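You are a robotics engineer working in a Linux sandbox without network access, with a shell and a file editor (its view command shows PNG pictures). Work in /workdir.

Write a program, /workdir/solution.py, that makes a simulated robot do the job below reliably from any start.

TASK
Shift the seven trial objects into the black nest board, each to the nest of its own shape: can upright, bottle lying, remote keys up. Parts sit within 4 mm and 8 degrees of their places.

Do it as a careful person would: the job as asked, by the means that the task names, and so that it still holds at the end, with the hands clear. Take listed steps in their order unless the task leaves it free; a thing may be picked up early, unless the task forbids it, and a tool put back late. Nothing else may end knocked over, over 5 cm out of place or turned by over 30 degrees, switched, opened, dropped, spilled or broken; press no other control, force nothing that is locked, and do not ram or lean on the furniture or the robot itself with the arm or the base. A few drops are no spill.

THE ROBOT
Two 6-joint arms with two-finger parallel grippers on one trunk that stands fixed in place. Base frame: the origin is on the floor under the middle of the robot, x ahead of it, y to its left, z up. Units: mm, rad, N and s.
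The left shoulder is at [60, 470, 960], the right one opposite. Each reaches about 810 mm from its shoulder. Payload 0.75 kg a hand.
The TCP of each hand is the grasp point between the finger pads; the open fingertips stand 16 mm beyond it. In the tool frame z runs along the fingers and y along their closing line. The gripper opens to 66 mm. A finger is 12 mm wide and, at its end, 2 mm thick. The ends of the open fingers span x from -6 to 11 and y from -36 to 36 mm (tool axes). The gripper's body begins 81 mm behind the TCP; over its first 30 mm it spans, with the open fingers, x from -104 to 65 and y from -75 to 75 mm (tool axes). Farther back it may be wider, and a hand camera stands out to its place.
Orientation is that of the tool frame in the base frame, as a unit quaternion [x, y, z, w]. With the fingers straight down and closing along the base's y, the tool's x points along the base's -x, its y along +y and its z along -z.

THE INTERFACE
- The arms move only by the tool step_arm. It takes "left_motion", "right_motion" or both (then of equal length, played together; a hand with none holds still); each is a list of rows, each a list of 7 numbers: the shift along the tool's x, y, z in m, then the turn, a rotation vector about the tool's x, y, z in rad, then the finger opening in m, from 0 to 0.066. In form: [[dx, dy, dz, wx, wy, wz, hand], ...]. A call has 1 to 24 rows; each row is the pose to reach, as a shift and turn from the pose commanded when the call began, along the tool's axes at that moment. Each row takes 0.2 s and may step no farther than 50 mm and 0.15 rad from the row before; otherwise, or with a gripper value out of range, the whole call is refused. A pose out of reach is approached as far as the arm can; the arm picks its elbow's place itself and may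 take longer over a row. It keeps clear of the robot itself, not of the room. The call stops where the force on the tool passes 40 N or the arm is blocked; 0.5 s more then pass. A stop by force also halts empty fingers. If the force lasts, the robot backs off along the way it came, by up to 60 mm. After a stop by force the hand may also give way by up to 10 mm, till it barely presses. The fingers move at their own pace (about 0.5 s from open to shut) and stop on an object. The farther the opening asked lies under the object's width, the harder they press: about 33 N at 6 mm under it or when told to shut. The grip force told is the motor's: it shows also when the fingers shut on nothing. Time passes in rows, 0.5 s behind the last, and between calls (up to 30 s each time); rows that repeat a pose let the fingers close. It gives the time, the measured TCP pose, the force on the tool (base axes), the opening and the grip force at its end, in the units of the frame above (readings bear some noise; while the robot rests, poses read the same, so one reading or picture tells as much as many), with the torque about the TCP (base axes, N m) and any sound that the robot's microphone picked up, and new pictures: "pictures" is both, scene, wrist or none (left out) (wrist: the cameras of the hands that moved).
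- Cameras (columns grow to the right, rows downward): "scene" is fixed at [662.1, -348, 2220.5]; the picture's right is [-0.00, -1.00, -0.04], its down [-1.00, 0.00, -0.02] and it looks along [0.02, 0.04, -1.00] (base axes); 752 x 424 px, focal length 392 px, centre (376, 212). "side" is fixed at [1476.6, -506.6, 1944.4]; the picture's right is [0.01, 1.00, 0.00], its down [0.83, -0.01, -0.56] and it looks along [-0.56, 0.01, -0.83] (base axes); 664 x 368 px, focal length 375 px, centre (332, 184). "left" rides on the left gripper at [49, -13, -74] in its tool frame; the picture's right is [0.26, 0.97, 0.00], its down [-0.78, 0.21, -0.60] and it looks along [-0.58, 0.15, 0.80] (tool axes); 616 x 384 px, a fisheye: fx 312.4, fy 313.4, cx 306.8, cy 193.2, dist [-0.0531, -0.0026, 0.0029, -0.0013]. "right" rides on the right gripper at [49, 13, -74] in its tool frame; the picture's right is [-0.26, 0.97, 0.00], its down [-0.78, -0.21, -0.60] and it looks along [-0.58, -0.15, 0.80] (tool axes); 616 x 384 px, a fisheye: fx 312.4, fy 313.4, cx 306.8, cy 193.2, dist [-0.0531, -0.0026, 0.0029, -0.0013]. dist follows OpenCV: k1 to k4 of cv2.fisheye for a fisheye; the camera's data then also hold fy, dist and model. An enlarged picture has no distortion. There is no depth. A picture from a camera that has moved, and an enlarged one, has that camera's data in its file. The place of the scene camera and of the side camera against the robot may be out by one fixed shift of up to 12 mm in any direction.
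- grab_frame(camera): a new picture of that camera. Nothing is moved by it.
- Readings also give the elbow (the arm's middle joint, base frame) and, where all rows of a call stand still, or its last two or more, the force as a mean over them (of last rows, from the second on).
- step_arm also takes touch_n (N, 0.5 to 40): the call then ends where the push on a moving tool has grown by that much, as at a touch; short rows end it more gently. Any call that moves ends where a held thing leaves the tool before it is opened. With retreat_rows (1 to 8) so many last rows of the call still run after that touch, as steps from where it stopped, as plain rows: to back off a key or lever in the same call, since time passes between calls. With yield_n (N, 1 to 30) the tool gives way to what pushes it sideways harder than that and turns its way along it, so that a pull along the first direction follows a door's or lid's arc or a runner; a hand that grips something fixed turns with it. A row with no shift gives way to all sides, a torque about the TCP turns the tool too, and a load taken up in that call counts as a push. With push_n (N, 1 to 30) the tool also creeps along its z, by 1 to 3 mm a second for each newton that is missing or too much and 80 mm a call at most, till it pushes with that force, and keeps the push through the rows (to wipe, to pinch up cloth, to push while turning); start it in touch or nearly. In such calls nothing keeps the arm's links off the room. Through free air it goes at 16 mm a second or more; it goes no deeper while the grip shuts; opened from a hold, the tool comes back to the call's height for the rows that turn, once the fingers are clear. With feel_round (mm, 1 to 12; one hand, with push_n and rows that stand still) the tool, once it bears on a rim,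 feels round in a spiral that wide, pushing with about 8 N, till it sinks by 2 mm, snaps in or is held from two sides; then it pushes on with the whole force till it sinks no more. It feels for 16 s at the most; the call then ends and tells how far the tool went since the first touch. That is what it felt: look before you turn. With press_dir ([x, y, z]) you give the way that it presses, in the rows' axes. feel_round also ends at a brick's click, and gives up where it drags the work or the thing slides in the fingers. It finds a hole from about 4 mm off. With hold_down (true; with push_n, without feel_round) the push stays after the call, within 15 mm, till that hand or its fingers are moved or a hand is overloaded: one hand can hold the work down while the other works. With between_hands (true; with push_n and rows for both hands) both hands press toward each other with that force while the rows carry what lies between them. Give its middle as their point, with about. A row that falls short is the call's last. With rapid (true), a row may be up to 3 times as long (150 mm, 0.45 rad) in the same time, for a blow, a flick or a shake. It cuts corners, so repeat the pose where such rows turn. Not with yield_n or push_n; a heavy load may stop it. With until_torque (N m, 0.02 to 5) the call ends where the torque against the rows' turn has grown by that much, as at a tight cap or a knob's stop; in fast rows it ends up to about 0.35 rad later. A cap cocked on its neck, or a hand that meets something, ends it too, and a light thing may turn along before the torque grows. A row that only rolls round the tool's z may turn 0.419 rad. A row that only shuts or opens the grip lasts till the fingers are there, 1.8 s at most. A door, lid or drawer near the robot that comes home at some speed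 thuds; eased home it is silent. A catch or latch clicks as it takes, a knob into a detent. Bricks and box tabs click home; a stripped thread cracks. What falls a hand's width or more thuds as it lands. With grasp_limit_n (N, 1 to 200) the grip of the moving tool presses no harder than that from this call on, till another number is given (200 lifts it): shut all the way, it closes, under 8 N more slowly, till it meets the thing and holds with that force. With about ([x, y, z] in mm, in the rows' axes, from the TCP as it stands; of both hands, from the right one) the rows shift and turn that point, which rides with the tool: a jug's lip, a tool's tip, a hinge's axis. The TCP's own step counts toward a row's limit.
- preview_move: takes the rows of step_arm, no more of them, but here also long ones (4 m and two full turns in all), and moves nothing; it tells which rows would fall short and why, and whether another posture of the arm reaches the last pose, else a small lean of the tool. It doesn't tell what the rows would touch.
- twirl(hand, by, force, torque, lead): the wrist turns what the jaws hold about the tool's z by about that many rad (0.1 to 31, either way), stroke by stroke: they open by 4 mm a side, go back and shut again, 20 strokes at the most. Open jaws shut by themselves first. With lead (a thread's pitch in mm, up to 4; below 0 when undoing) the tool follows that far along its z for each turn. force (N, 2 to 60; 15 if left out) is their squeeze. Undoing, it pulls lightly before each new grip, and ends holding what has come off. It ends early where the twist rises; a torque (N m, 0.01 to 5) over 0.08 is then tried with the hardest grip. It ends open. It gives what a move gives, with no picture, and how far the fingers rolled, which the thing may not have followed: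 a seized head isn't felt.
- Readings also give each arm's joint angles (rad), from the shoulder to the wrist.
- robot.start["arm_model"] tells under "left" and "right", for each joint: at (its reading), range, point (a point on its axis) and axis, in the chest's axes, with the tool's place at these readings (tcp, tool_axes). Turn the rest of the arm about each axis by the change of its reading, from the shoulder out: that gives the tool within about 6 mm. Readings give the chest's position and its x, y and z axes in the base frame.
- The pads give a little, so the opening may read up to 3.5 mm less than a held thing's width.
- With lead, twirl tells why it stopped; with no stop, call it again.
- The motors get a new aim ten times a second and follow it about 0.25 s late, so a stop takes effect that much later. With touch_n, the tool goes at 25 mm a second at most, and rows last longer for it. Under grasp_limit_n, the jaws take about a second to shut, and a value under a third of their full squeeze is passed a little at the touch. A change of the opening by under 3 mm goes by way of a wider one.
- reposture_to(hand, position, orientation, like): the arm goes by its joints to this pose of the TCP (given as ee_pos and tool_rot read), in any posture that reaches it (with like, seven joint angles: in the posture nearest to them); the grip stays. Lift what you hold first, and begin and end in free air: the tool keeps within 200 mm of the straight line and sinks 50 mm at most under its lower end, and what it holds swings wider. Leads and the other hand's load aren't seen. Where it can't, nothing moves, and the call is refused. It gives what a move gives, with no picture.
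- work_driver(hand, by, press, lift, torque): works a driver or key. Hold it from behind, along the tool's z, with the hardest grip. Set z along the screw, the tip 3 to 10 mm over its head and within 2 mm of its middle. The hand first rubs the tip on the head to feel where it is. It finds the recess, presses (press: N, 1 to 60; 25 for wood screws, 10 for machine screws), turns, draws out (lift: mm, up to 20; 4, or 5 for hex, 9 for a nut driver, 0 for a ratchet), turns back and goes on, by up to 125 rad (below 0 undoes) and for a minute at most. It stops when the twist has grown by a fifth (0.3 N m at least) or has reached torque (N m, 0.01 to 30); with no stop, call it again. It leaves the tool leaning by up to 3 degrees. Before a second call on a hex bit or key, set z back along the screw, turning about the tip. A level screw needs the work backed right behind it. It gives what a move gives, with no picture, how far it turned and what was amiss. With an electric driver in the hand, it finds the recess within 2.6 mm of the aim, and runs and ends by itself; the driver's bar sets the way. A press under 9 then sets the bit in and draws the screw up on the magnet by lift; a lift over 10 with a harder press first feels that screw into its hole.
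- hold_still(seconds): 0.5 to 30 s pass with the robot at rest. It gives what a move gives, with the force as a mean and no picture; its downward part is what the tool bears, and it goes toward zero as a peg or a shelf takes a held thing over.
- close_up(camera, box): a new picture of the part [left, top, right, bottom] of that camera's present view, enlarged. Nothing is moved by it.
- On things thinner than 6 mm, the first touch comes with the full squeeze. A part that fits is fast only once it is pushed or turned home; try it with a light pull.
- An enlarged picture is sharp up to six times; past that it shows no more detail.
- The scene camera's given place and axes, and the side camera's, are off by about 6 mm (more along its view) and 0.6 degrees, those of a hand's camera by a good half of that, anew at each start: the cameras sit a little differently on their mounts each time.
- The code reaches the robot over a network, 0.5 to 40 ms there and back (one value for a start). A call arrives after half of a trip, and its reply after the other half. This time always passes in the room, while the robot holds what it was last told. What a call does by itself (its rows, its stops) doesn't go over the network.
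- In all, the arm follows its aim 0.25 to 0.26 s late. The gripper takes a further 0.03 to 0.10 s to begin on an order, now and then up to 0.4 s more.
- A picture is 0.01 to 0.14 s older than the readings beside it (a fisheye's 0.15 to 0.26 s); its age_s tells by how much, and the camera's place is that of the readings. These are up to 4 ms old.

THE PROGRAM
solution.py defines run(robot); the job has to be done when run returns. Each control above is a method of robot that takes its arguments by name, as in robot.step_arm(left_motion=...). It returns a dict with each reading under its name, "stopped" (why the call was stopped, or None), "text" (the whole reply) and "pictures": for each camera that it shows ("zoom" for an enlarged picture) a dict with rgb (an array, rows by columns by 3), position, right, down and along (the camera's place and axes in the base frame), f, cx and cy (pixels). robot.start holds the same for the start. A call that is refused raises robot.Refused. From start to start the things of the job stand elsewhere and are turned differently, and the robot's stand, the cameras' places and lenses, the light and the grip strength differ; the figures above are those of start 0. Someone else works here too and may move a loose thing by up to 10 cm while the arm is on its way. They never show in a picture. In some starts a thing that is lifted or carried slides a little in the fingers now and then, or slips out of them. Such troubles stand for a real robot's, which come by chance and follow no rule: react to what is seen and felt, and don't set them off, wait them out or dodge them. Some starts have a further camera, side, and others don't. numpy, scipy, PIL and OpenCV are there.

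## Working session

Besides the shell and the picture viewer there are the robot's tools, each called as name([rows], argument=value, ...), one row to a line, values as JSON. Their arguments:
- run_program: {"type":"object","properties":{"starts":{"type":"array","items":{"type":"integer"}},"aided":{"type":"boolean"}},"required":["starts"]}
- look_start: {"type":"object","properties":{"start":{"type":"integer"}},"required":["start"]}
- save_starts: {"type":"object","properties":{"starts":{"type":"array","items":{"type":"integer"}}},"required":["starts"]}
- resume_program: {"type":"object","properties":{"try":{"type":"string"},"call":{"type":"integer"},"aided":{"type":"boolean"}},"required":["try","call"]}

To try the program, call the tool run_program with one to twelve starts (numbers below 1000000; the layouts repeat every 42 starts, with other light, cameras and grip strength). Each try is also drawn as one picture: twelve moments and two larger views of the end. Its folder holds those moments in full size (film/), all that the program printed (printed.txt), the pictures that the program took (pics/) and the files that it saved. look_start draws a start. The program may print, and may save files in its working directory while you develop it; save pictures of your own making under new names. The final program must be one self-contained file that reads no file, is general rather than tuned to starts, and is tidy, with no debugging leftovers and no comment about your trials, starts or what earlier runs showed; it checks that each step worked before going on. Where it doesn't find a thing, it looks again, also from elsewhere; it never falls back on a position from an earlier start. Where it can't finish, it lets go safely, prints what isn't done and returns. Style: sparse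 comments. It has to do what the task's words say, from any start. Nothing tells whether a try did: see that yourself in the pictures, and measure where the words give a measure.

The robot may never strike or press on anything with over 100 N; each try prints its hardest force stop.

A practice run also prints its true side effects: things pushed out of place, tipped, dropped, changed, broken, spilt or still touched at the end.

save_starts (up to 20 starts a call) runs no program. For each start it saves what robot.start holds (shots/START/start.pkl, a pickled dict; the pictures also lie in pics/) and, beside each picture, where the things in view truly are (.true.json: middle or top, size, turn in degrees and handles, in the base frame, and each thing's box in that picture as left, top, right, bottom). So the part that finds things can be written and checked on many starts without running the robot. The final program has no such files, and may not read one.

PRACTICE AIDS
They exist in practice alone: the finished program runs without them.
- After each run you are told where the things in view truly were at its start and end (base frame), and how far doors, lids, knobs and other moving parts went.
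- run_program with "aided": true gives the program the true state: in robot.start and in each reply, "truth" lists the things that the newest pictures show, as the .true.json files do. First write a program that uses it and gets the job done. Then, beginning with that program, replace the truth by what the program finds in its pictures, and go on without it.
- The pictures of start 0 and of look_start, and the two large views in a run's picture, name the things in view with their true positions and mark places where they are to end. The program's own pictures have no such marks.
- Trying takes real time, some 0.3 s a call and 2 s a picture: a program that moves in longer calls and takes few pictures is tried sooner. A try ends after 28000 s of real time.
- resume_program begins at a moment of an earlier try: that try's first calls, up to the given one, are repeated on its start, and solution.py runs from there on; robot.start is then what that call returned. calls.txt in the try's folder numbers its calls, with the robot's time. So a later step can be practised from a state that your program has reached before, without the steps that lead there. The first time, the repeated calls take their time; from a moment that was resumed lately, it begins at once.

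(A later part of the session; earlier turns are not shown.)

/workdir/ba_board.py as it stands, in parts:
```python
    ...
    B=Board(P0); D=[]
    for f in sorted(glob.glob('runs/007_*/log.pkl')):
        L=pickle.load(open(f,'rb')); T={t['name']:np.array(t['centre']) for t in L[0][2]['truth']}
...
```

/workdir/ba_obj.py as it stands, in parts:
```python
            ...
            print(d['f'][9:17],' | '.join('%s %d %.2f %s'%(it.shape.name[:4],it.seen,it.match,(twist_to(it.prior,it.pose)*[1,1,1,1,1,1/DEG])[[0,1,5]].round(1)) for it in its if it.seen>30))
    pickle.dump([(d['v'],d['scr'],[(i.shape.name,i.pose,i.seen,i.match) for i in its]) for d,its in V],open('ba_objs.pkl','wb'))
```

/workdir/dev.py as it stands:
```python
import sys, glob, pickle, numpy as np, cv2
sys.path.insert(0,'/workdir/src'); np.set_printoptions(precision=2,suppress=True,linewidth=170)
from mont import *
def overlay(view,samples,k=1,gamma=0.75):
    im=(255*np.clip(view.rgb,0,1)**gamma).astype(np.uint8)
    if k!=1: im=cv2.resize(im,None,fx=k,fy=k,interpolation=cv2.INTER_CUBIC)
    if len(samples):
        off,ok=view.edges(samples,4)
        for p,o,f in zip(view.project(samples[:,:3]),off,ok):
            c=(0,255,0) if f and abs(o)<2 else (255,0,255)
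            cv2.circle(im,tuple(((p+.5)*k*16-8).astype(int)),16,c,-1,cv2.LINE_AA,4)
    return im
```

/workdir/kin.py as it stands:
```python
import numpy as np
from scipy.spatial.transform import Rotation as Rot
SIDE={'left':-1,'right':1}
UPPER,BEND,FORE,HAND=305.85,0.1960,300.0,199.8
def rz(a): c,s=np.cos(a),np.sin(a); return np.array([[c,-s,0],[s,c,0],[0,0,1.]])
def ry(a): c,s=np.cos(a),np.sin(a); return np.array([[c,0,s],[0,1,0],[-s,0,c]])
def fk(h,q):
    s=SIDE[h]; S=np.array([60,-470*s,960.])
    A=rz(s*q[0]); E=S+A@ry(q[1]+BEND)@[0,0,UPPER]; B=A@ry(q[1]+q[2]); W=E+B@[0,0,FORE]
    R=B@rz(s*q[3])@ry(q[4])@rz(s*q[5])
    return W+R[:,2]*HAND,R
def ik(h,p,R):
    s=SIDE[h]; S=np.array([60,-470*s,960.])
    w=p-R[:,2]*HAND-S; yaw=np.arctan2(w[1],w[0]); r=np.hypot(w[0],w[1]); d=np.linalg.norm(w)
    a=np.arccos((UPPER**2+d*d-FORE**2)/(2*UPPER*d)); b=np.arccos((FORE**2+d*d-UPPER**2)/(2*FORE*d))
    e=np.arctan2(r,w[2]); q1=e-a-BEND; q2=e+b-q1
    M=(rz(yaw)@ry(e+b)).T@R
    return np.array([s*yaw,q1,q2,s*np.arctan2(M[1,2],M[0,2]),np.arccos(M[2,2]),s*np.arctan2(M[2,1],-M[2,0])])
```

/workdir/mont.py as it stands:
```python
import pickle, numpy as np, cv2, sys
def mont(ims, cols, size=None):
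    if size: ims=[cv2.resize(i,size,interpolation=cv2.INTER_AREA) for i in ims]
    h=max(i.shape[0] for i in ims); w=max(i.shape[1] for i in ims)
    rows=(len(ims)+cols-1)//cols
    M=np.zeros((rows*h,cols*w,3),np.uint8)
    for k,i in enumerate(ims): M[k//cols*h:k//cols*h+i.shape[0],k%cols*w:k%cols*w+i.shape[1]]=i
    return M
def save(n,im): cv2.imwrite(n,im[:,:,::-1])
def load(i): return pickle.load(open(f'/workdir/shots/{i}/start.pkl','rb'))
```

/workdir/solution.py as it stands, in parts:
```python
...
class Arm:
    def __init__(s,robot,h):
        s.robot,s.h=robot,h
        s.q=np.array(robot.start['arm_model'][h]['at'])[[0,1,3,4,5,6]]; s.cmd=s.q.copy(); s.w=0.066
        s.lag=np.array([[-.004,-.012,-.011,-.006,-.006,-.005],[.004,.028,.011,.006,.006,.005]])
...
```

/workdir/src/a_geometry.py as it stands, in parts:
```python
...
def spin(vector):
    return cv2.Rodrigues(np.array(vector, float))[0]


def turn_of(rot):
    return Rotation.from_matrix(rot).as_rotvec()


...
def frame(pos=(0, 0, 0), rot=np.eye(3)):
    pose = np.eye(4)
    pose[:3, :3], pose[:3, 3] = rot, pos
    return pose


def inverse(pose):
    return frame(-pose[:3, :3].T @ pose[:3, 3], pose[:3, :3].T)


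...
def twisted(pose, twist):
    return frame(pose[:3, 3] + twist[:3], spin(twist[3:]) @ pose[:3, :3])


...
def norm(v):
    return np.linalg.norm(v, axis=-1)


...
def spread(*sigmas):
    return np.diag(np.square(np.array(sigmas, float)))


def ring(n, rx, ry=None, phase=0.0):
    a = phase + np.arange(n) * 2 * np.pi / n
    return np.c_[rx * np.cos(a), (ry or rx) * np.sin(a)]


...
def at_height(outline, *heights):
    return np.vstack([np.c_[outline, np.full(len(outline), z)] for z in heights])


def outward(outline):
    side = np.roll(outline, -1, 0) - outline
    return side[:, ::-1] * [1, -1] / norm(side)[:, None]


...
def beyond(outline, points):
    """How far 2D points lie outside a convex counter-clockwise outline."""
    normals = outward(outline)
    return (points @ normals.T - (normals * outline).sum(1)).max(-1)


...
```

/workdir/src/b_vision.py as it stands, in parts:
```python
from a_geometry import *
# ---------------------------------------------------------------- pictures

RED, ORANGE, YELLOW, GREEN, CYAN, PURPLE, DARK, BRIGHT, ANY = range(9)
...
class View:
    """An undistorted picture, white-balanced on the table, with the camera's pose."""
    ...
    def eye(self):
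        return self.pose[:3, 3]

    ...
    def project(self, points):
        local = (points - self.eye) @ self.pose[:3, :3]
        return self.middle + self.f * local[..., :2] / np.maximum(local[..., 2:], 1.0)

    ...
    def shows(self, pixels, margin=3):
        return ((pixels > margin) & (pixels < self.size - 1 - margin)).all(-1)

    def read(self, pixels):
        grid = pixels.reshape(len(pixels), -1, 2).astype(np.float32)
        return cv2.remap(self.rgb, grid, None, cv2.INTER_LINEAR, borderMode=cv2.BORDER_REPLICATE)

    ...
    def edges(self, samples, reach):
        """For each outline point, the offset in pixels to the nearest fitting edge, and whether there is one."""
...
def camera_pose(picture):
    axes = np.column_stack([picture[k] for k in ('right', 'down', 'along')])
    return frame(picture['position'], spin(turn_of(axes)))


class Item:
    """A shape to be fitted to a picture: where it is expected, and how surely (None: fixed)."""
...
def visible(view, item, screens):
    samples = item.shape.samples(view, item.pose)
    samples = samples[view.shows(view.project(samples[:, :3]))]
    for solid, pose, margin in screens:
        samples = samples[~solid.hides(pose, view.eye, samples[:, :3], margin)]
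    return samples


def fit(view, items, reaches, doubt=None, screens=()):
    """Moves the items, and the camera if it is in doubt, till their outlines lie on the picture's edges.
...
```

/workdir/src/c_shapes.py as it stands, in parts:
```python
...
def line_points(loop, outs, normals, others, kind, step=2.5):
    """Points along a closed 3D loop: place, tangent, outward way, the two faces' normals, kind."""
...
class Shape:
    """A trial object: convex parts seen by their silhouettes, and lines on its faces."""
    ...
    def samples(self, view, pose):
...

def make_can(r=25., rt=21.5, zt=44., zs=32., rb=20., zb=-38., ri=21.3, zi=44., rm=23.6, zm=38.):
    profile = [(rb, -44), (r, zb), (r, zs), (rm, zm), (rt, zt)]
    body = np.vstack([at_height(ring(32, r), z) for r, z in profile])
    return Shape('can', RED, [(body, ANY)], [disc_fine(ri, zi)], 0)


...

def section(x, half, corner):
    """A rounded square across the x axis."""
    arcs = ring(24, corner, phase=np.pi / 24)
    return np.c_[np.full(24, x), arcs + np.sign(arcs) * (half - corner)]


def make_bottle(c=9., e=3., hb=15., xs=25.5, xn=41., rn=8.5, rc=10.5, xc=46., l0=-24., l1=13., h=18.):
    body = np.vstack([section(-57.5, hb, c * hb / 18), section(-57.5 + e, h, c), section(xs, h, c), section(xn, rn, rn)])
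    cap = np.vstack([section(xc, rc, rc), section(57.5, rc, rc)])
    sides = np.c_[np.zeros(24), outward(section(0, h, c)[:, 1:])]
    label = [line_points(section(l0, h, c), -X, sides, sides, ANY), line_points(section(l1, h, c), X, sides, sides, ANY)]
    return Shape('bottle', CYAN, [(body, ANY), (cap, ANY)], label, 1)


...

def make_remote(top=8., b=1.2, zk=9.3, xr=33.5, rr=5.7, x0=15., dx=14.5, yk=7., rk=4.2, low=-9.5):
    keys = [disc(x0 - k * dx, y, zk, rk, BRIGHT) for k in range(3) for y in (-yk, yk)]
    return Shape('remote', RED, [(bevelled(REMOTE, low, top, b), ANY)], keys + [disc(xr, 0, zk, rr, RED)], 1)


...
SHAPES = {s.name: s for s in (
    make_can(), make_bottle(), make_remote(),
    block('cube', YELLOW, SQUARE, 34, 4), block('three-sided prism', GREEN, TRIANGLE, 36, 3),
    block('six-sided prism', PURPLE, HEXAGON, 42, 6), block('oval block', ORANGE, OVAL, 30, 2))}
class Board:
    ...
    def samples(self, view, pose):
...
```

View /workdir/v/a.png

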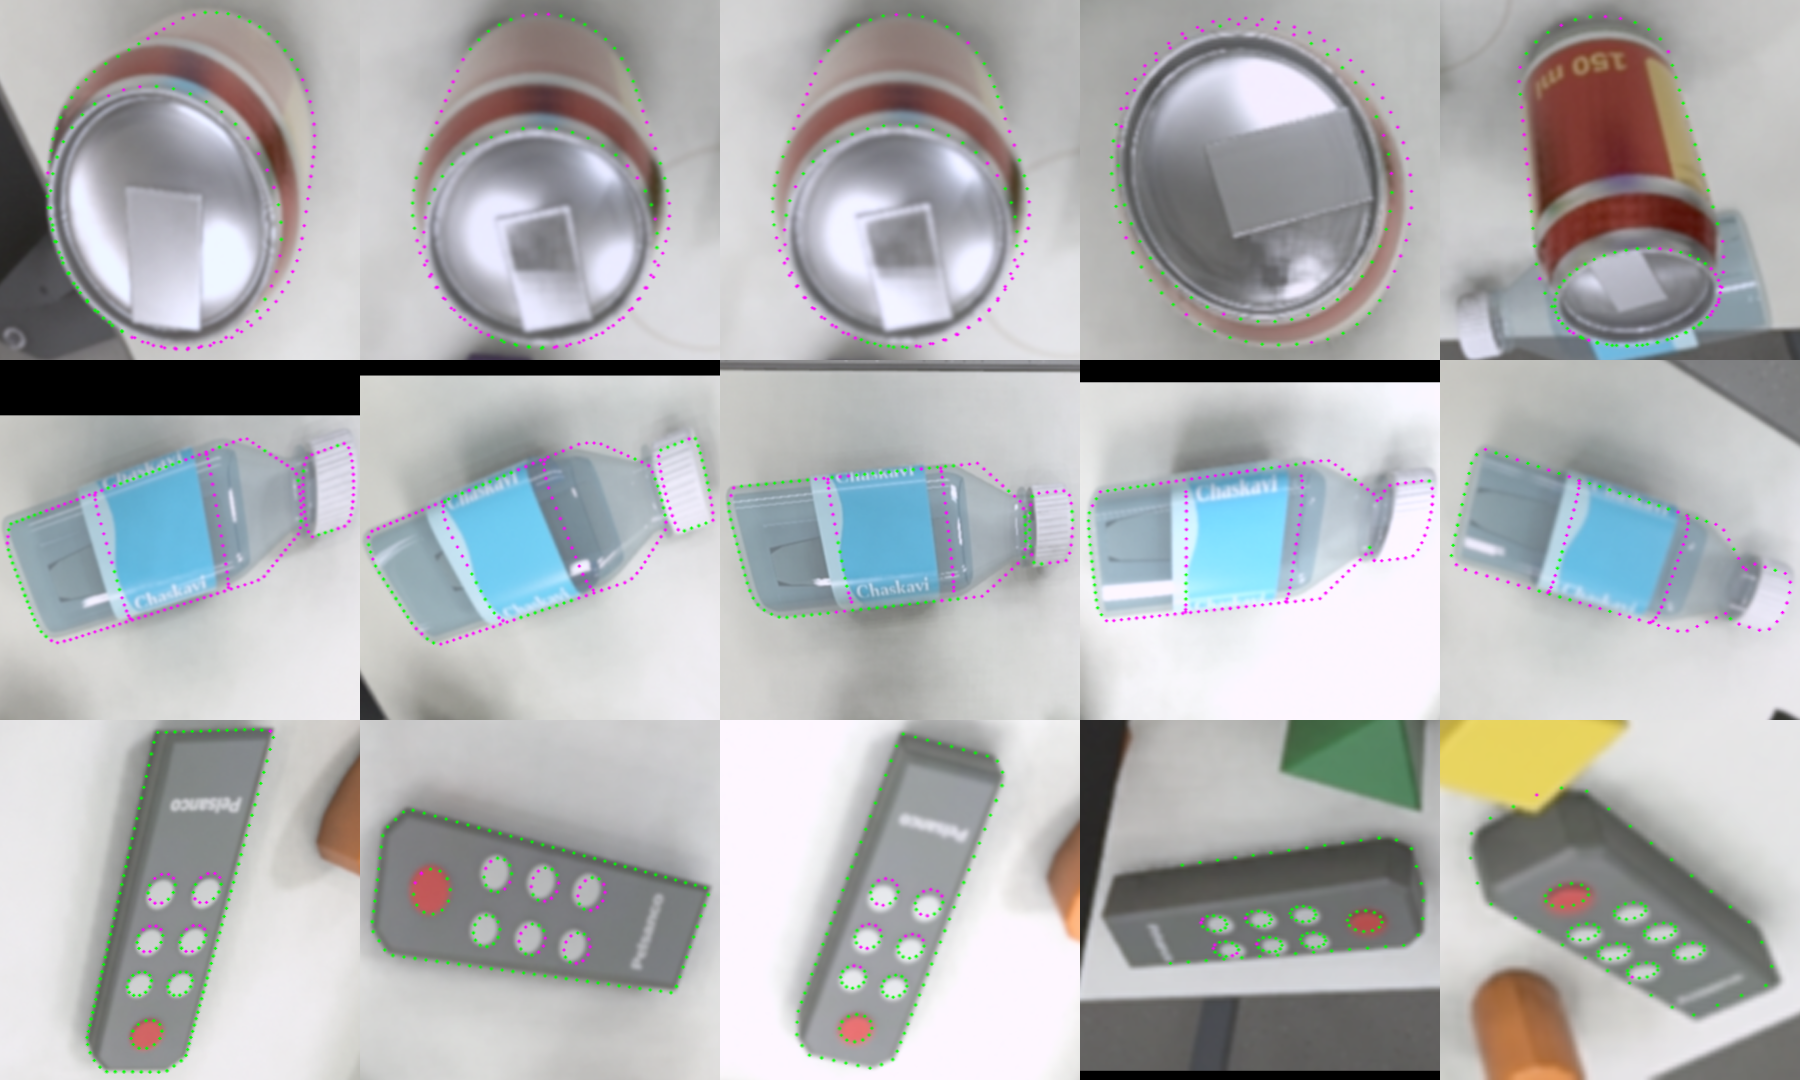

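```bash
cd /workdir; cat > side_obj.py <<'E'
from ba_obj import *
V=pickle.load(open('ba_objs.pkl','rb')); ims=[]
c=[]
for v,scr,T in V:
    p=T['can'][:3,3]; d=v.eye-p; it=Item(SHAPES['can'],T['can']); 
    s=len(visible(v,it,scr))/max(1,len(it.shape.samples(v,it.pose)))
    c.append((s**3*norm(d[:2])/norm(d)**1.7,v,p))
c.sort(key=lambda a:-a[0])
for _,v,p in c[:4]:
    d=v.eye-p; d[2]=0; d/=norm(d)
    zz,aa=np.meshgrid(np.arange(50,-50,-1/6),np.arange(-1,1,1/150),indexing='ij')
    r=np.interp(zz,[-44,-38,32,38,44],[20,25,25,23.6,21])
    a=np.arctan2(d[1],d[0])+aa
    P=p+np.stack([r*np.cos(a),r*np.sin(a),zz],-1)
    im=(255*np.clip(v.read(v.project(P)),0,1)**.75).astype(np.uint8)
    for z in range(-50,50,10): cv2.putText(im,str(z),(0,(50-z)*6+4),0,.4,(0,255,0)); cv2.line(im,(28,(50-z)*6),(40,(50-z)*6),(0,255,0))
    ims.append(im)
save('v/a.png',mont(ims,4))
E
python3 side_obj.py
```

```text
(no output)
```

View /workdir/v/a.png

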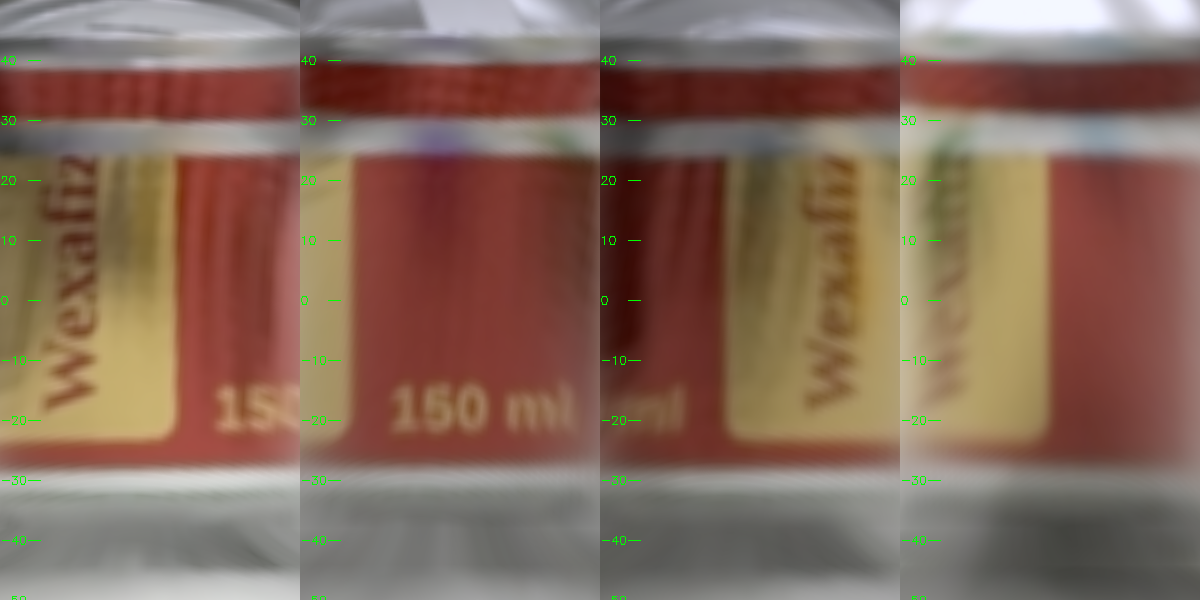

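```bash
cd /workdir; python3 - <<'E'
s=open('src/c_shapes.py').read()
a=s.index('def make_can'); b=s.index('def section')
s=s[:a]+'''def hoop(radius, z, out, slope, kind):
    """A circle round the z axis on a face whose normal rises by slope; its edge faces up or down the face."""
    outline = ring(40, radius)
    radial = at_height(outward(outline), 0)
    normal = np.cos(slope) * radial + np.sin(slope) * Z
    return line_points(at_height(outline, z), out * (np.cos(slope) * Z - np.sin(slope) * radial), normal, normal, kind)


def make_can(r=24.7, rt=21., zt=43., zs=30., rb=20., zb=-38., ri=19.5, zi=43., rm=22., zm=39., z1=30.5, r1=24.7, z2=24.5, z3=-28.):
    profile = [(rb, -44), (r, zb), (r, zs), (rm, zm), (rt, zt)]
    body = np.vstack([at_height(ring(32, r), z) for r, z in profile])
    lines = [hoop(ri, zi, -1, np.pi / 2, DARK), hoop(rm, zm, 1, 0.4, RED), hoop(r1, z1, -1, 0.2, RED),
             hoop(r, z2, 1, 0, ANY), hoop(r, z3, -1, 0, RED)]
    return Shape('can', RED, [(body, ANY)], lines, 0)


'''+s[b:]
s=s.replace("c=9., e=3., hb=15., xs=25.5, xn=41., rn=8.5, rc=10.5, xc=46., l0=-24., l1=13., h=18.","c=9., e=3., hb=15., xs=21., xn=41., rn=8.5, rc=11., xc=46.5, l0=-29., l1=8., h=17.7, x0=-57.5, x1=57.5")
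s=s.replace("section(-57.5, hb, c * hb / 18), section(-57.5 + e, h, c)","section(x0, hb, c * hb / 18), section(x0 + e, h, c)").replace("section(57.5, rc, rc)","section(x1, rc, rc)")
s=s.replace("section(l1, h, c), X, sides, sides, ANY","section(l1, h, c), X, sides, sides, ANY")
s=s.replace("dx=14.5, yk=7., rk=4.2","dx=13.5, yk=7., rk=4.2")
open('src/c_shapes.py','w').write(s)
E
cat > tune_obj.py <<'E'
from ba_obj import *
import c_shapes
V=pickle.load(open('ba_objs.pkl','rb'))
n=sys.argv[1]; mk=getattr(c_shapes,'make_'+n); P={k:v.default for k,v in inspect.signature(mk).parameters.items()}
c=[]
for v,scr,T in V:
    it=Item(SHAPES[n],T[n]); scr=scr+[(SHAPES[m].solid,p,1.5) for m,p in T.items() if m!=n]
    c.append((len(visible(v,it,scr)),v,T[n],scr))
c.sort(key=lambda a:-a[0]); c=c[:20]
def refit(sh):
    out=[]
    for _,v,p,scr in c:
        it=Item(sh,p,spread(.6,.6,.3,.003,.003,.015)); fit(v,[it],[5,4,4],None,scr); out.append(it)
    return out
def score(sh,its,sig):
    t=0
    for (_,v,p,scr),it in zip(c,its):
        s=visible(v,Item(sh,it.pose),scr[:2]); o,f=v.edges(s,5); t+=(f*np.exp(-o*o/2/sig**2)).mean()
    return t/len(c)
for step,sig in ((1,2),(.6,1.5),(.3,1),(.2,1)):
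    its=refit(mk(**P)); best=score(mk(**P),its,sig)
    for k in P:
        for sg in (1,-1):
            moved=False
            for _ in range(5):
                Q=dict(P); Q[k]+=sg*step; s=score(mk(**Q),its,sig)
                if s>best+2e-4: best,P,moved=s,Q,True
                else: break
            if moved: break
    print(n,round(best,3),round(np.mean([i.match for i in its]),2),', '.join('%s=%.1f'%kv for kv in P.items()))
E
export OMP_NUM_THREADS=1 OPENBLAS_NUM_THREADS=1; (python3 tune_obj.py can & python3 tune_obj.py bottle; wait; python3 tune_obj.py remote)
```

```text
bottle 0.707 0.73 c=8.0, e=2.0, hb=15.0, xs=17.0, xn=43.0, rn=8.5, rc=11.0, xc=44.5, l0=-29.0, l1=8.0, h=17.7, x0=-57.5, x1=57.5
bottle 0.689 0.81 c=6.8, e=2.0, hb=15.0, xs=16.4, xn=43.0, rn=7.9, rc=11.0, xc=44.5, l0=-29.0, l1=8.0, h=17.7, x0=-57.5, x1=57.5
bottle 0.639 0.81 c=6.2, e=2.0, hb=15.3, xs=16.4, xn=43.0, rn=7.9, rc=11.0, xc=44.5, l0=-29.0, l1=8.0, h=17.7, x0=-57.5, x1=57.5
bottle 0.645 0.81 c=6.2, e=2.0, hb=15.3, xs=16.4, xn=43.0, rn=7.9, rc=11.4, xc=44.7, l0=-29.0, l1=8.2, h=17.7, x0=-57.5, x1=57.1
can 0.733 0.77 r=24.7, rt=21.0, zt=42.0, zs=29.0, rb=23.0, zb=-37.0, ri=20.5, zi=43.0, rm=22.0, zm=39.0, z1=30.5, r1=24.7, z2=23.5, z3=-28.0
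can 0.716 0.78 r=24.7, rt=21.0, zt=42.0, zs=29.6, rb=23.0, zb=-37.0, ri=19.9, zi=44.2, rm=22.0, zm=38.4, z1=30.5, r1=24.7, z2=23.5, z3=-28.0
can 0.668 0.8 r=24.7, rt=21.0, zt=42.0, zs=29.3, rb=23.0, zb=-36.7, ri=19.9, zi=43.9, rm=21.7, zm=38.1, z1=30.2, r1=24.7, z2=23.8, z3=-28.3
can 0.676 0.8 r=24.7, rt=20.8, zt=42.4, zs=29.3, rb=23.0, zb=-36.5, ri=19.9, zi=43.9, rm=21.7, zm=38.1, z1=30.0, r1=24.7, z2=23.8, z3=-28.3
remote 0.943 0.99 top=8.0, b=1.2, zk=10.3, xr=33.5, rr=5.7, x0=15.0, dx=13.5, yk=7.0, rk=4.2, low=-9.5
remote 0.929 0.99 top=8.0, b=1.2, zk=10.3, xr=33.5, rr=6.3, x0=15.0, dx=13.5, yk=7.0, rk=4.2, low=-9.5
remote 0.914 0.99 top=8.3, b=1.2, zk=10.3, xr=33.8, rr=6.0, x0=15.3, dx=13.8, yk=7.0, rk=4.2, low=-9.5
remote 0.938 0.99 top=8.3, b=1.2, zk=10.3, xr=33.8, rr=6.0, x0=15.5, dx=14.0, yk=7.0, rk=4.0, low=-9.5
```

```bash
cd /workdir; python3 - <<'E'
import re
s=open('src/c_shapes.py').read()
s=re.sub(r"def make_can\(.*\):","def make_can(r=24.7, rt=20.8, zt=42.4, zs=29.3, rb=23.0, zb=-36.5, ri=19.9, zi=43.9, rm=21.7, zm=38.1, z1=30.0, r1=24.7, z2=23.8, z3=-28.3):",s)
s=re.sub(r"def make_bottle\(.*\):","def make_bottle(c=6.2, e=2.0, hb=15.3, xs=16.4, xn=43.0, rn=7.9, rc=11.4, xc=44.7, l0=-29.0, l1=8.2, h=17.7, x0=-57.5, x1=57.3):",s)
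s=re.sub(r"def make_remote\(.*\):","def make_remote(top=8.3, b=1.2, zk=10.0, xr=33.8, rr=6.0, x0=15.5, dx=14.0, yk=7.0, rk=4.0, low=-9.5):",s)
open('src/c_shapes.py','w').write(s)
E
cat > ba_finger.py <<'E'
from dev import *
from c_shapes import *
from kin import fk
# nominal mounts
M={}
for h in ('left','right'):
    T=[]
    for i in range(20):
        s=load(i); a=s['arm_model'][h]; t=frame(np.array(a['tcp'])+s['chest position'],np.array(a['tool_axes']).T)
        m=inverse(t)@camera_pose(s['pictures'][h]); T.append(np.r_[m[:3,3],turn_of(m[:3,:3])])
    T=np.array(T); print(h,T.mean(0).round(4).tolist(),T.std(0).round(4).tolist()); M[h]=frame(T.mean(0)[:3],spin(T.mean(0)[3:]))
print([ (h,load(i)['pictures'][h]['f']) for i in (0,1,2) for h in M])
P=dict(x0=-4,x1=4.5,t=1.5,y0=0,X0=-16,X1=17,yi=2,yo=17)
def corners(p,w,sg): return np.array([[x,sg*(w/2+y),z] for xs,ys,z in (((p['x0'],p['x1']),(p['y0'],p['y0']+p['t']),16),((p['X0'],p['X1']),(p['yi'],p['yo']),-24)) for x in xs for y in ys])
G=[]
for f in sorted(glob.glob('runs/007_*/log.pkl')):
    L=pickle.load(open(f,'rb'))
    for h in M:
        g=[]
        for t,c,r in L:
            if t=='move': w=r[h+'_width']
            if t=='finger' and c['h']==h: g.append((View(r['pictures']['zoom'],M[h]),w))
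        G.append([h,g,np.zeros(6),f[9:17]])
keys=list(P)
for reach in (50,40,30,20,12,8,5,4,3):
    obs=[]
    for h,g,tw,_ in G:
        O=[]
        for v,w in g:
            v.pose=twisted(M[h],tw)
            for sg in (1,-1):
                s=v.outline(corners(P,w,sg),DARK,4); s=s[s[:,2]>-14]; s=s[v.shows(v.project(s[:,:3]))]; o,f=v.edges(s,reach); O.append((v,w,sg,(v.project(s[:,:3])+o[:,None]*s[:,3:5])[f]))
        obs.append(O)
    def res(x):
        p=dict(zip(keys,x)); out=[]
        for n,O in enumerate(obs):
            for v,w,sg,u in O:
                v.pose=twisted(M[G[n][0]],x[len(keys)+6*n:][:6]); q=v.project(corners(p,w,sg)); out.append(beyond(q[cv2.convexHull(q.astype(np.float32),returnPoints=False)[:,0]],u))
        out=np.concatenate(out); return out
    x=np.r_[list(P.values()),np.concatenate([g[2] for g in G])].astype(float)
    sig=np.r_[np.full(len(keys),100.),np.tile([2,2,2,.004,.004,.004],len(G))]
    for it in range(2):
        r=res(x); J=np.stack([(res(x+np.eye(len(x))[j]*sig[j]*1e-4)-r)/(sig[j]*1e-4) for j in range(len(x))],1)
        w=1/(1+(r/max(1,reach/3))**2)**2/max(1,reach/4)**2/4; x-=np.linalg.solve(J.T@(J*w[:,None])+np.diag(sig**-2),J.T@(w*r)+x/sig**2)
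    P=dict(zip(keys,x))
    for n,g in enumerate(G): g[2]=x[len(keys)+6*n:][:6]
    print(reach,np.median(abs(res(x))).round(2),{k:round(float(v),1) for k,v in P.items()})
ims=[]
for h,g,tw,n in G:
    print(n,h,tw*[1,1,1,1/DEG,1/DEG,1/DEG])
    for v,w in g:
        v.pose=twisted(M[h],tw); ims.append(overlay(v,np.vstack([v.outline(corners(P,w,sg),DARK) for sg in (1,-1)]),1,.5)[150:550])
save('v/a.png',mont([ims[0],ims[1],ims[2]],3)); pickle.dump({(n,h):twisted(M[h],tw) for h,g,tw,n in G},open('mounts.pkl','wb'))
E
python3 ba_finger.py
```

```text
left [48.6176, -12.9542, -74.5534, -0.5435, -0.4187, 1.2644] [0.3202, 0.1902, 0.2433, 0.0009, 0.0009, 0.0007]
right [48.5237, 12.7477, -74.5229, -0.448, -0.5827, 1.7594] [0.6952, 0.6047, 0.1714, 0.001, 0.0009, 0.0008]
[('left', 312.4), ('right', 312.4), ('left', 312.4), ('right', 312.4), ('left', 312.4), ('right', 312.4)]
50 1.04 {'x0': -1.1, 'x1': 8.5, 't': 2.2, 'y0': -0.1, 'X0': -17.4, 'X1': 16.5, 'yi': 4.6, 'yo': 19.8}
40 0.8 {'x0': -0.8, 'x1': 9.0, 't': 2.0, 'y0': -0.0, 'X0': -18.3, 'X1': 16.8, 'yi': 5.5, 'yo': 20.1}
30 0.59 {'x0': -0.9, 'x1': 9.0, 't': 1.9, 'y0': 0.0, 'X0': -17.7, 'X1': 16.9, 'yi': 5.3, 'yo': 19.8}
20 0.37 {'x0': -0.8, 'x1': 9.1, 't': 1.9, 'y0': -0.0, 'X0': -16.2, 'X1': 17.0, 'yi': 4.5, 'yo': 19.6}
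12 0.24 {'x0': -0.8, 'x1': 9.1, 't': 1.8, 'y0': -0.1, 'X0': -14.9, 'X1': 17.1, 'yi': 3.8, 'yo': 19.4}
8 0.17 {'x0': -0.8, 'x1': 9.2, 't': 1.8, 'y0': -0.1, 'X0': -14.7, 'X1': 17.1, 'yi': 3.7, 'yo': 19.3}
5 0.14 {'x0': -0.8, 'x1': 9.2, 't': 1.8, 'y0': -0.1, 'X0': -14.7, 'X1': 17.2, 'yi': 3.7, 'yo': 19.3}
4 0.13 {'x0': -0.8, 'x1': 9.2, 't': 1.7, 'y0': -0.1, 'X0': -14.7, 'X1': 17.2, 'yi': 3.7, 'yo': 19.3}
3 0.13 {'x0': -0.8, 'x1': 9.2, 't': 1.8, 'y0': -0.1, 'X0': -14.7, 'X1': 17.2, 'yi': 3.7, 'yo': 19.2}
start1/l left [ 2.62  0.74 -1.8  -0.17 -0.07 -0.19]
start1/l right [-3.78 -3.57  8.27  0.2  -0.1   0.01]
start18/ left [-6.18 -0.4   2.79  0.18  0.07 -0.2 ]
start18/ right [-1.4   0.54 -1.77 -0.04  0.11  0.2 ]
start38/ left [ 0.25  0.88 -0.69  0.09 -0.16 -0.44]
start38/ right [-1.38 -2.25 -0.82 -0.01  0.06  0.07]
start4/l left [-1.47 -1.05  3.69  0.09  0.16 -0.23]
start4/l right [ 0.42  2.08  1.1  -0.18  0.03  0.1 ]
start7/l left [ 5.89 -0.49 -3.28 -0.06 -0.13  0.11]
start7/l right [ 5.1   1.79 -5.15  0.01  0.09 -0.09]
```

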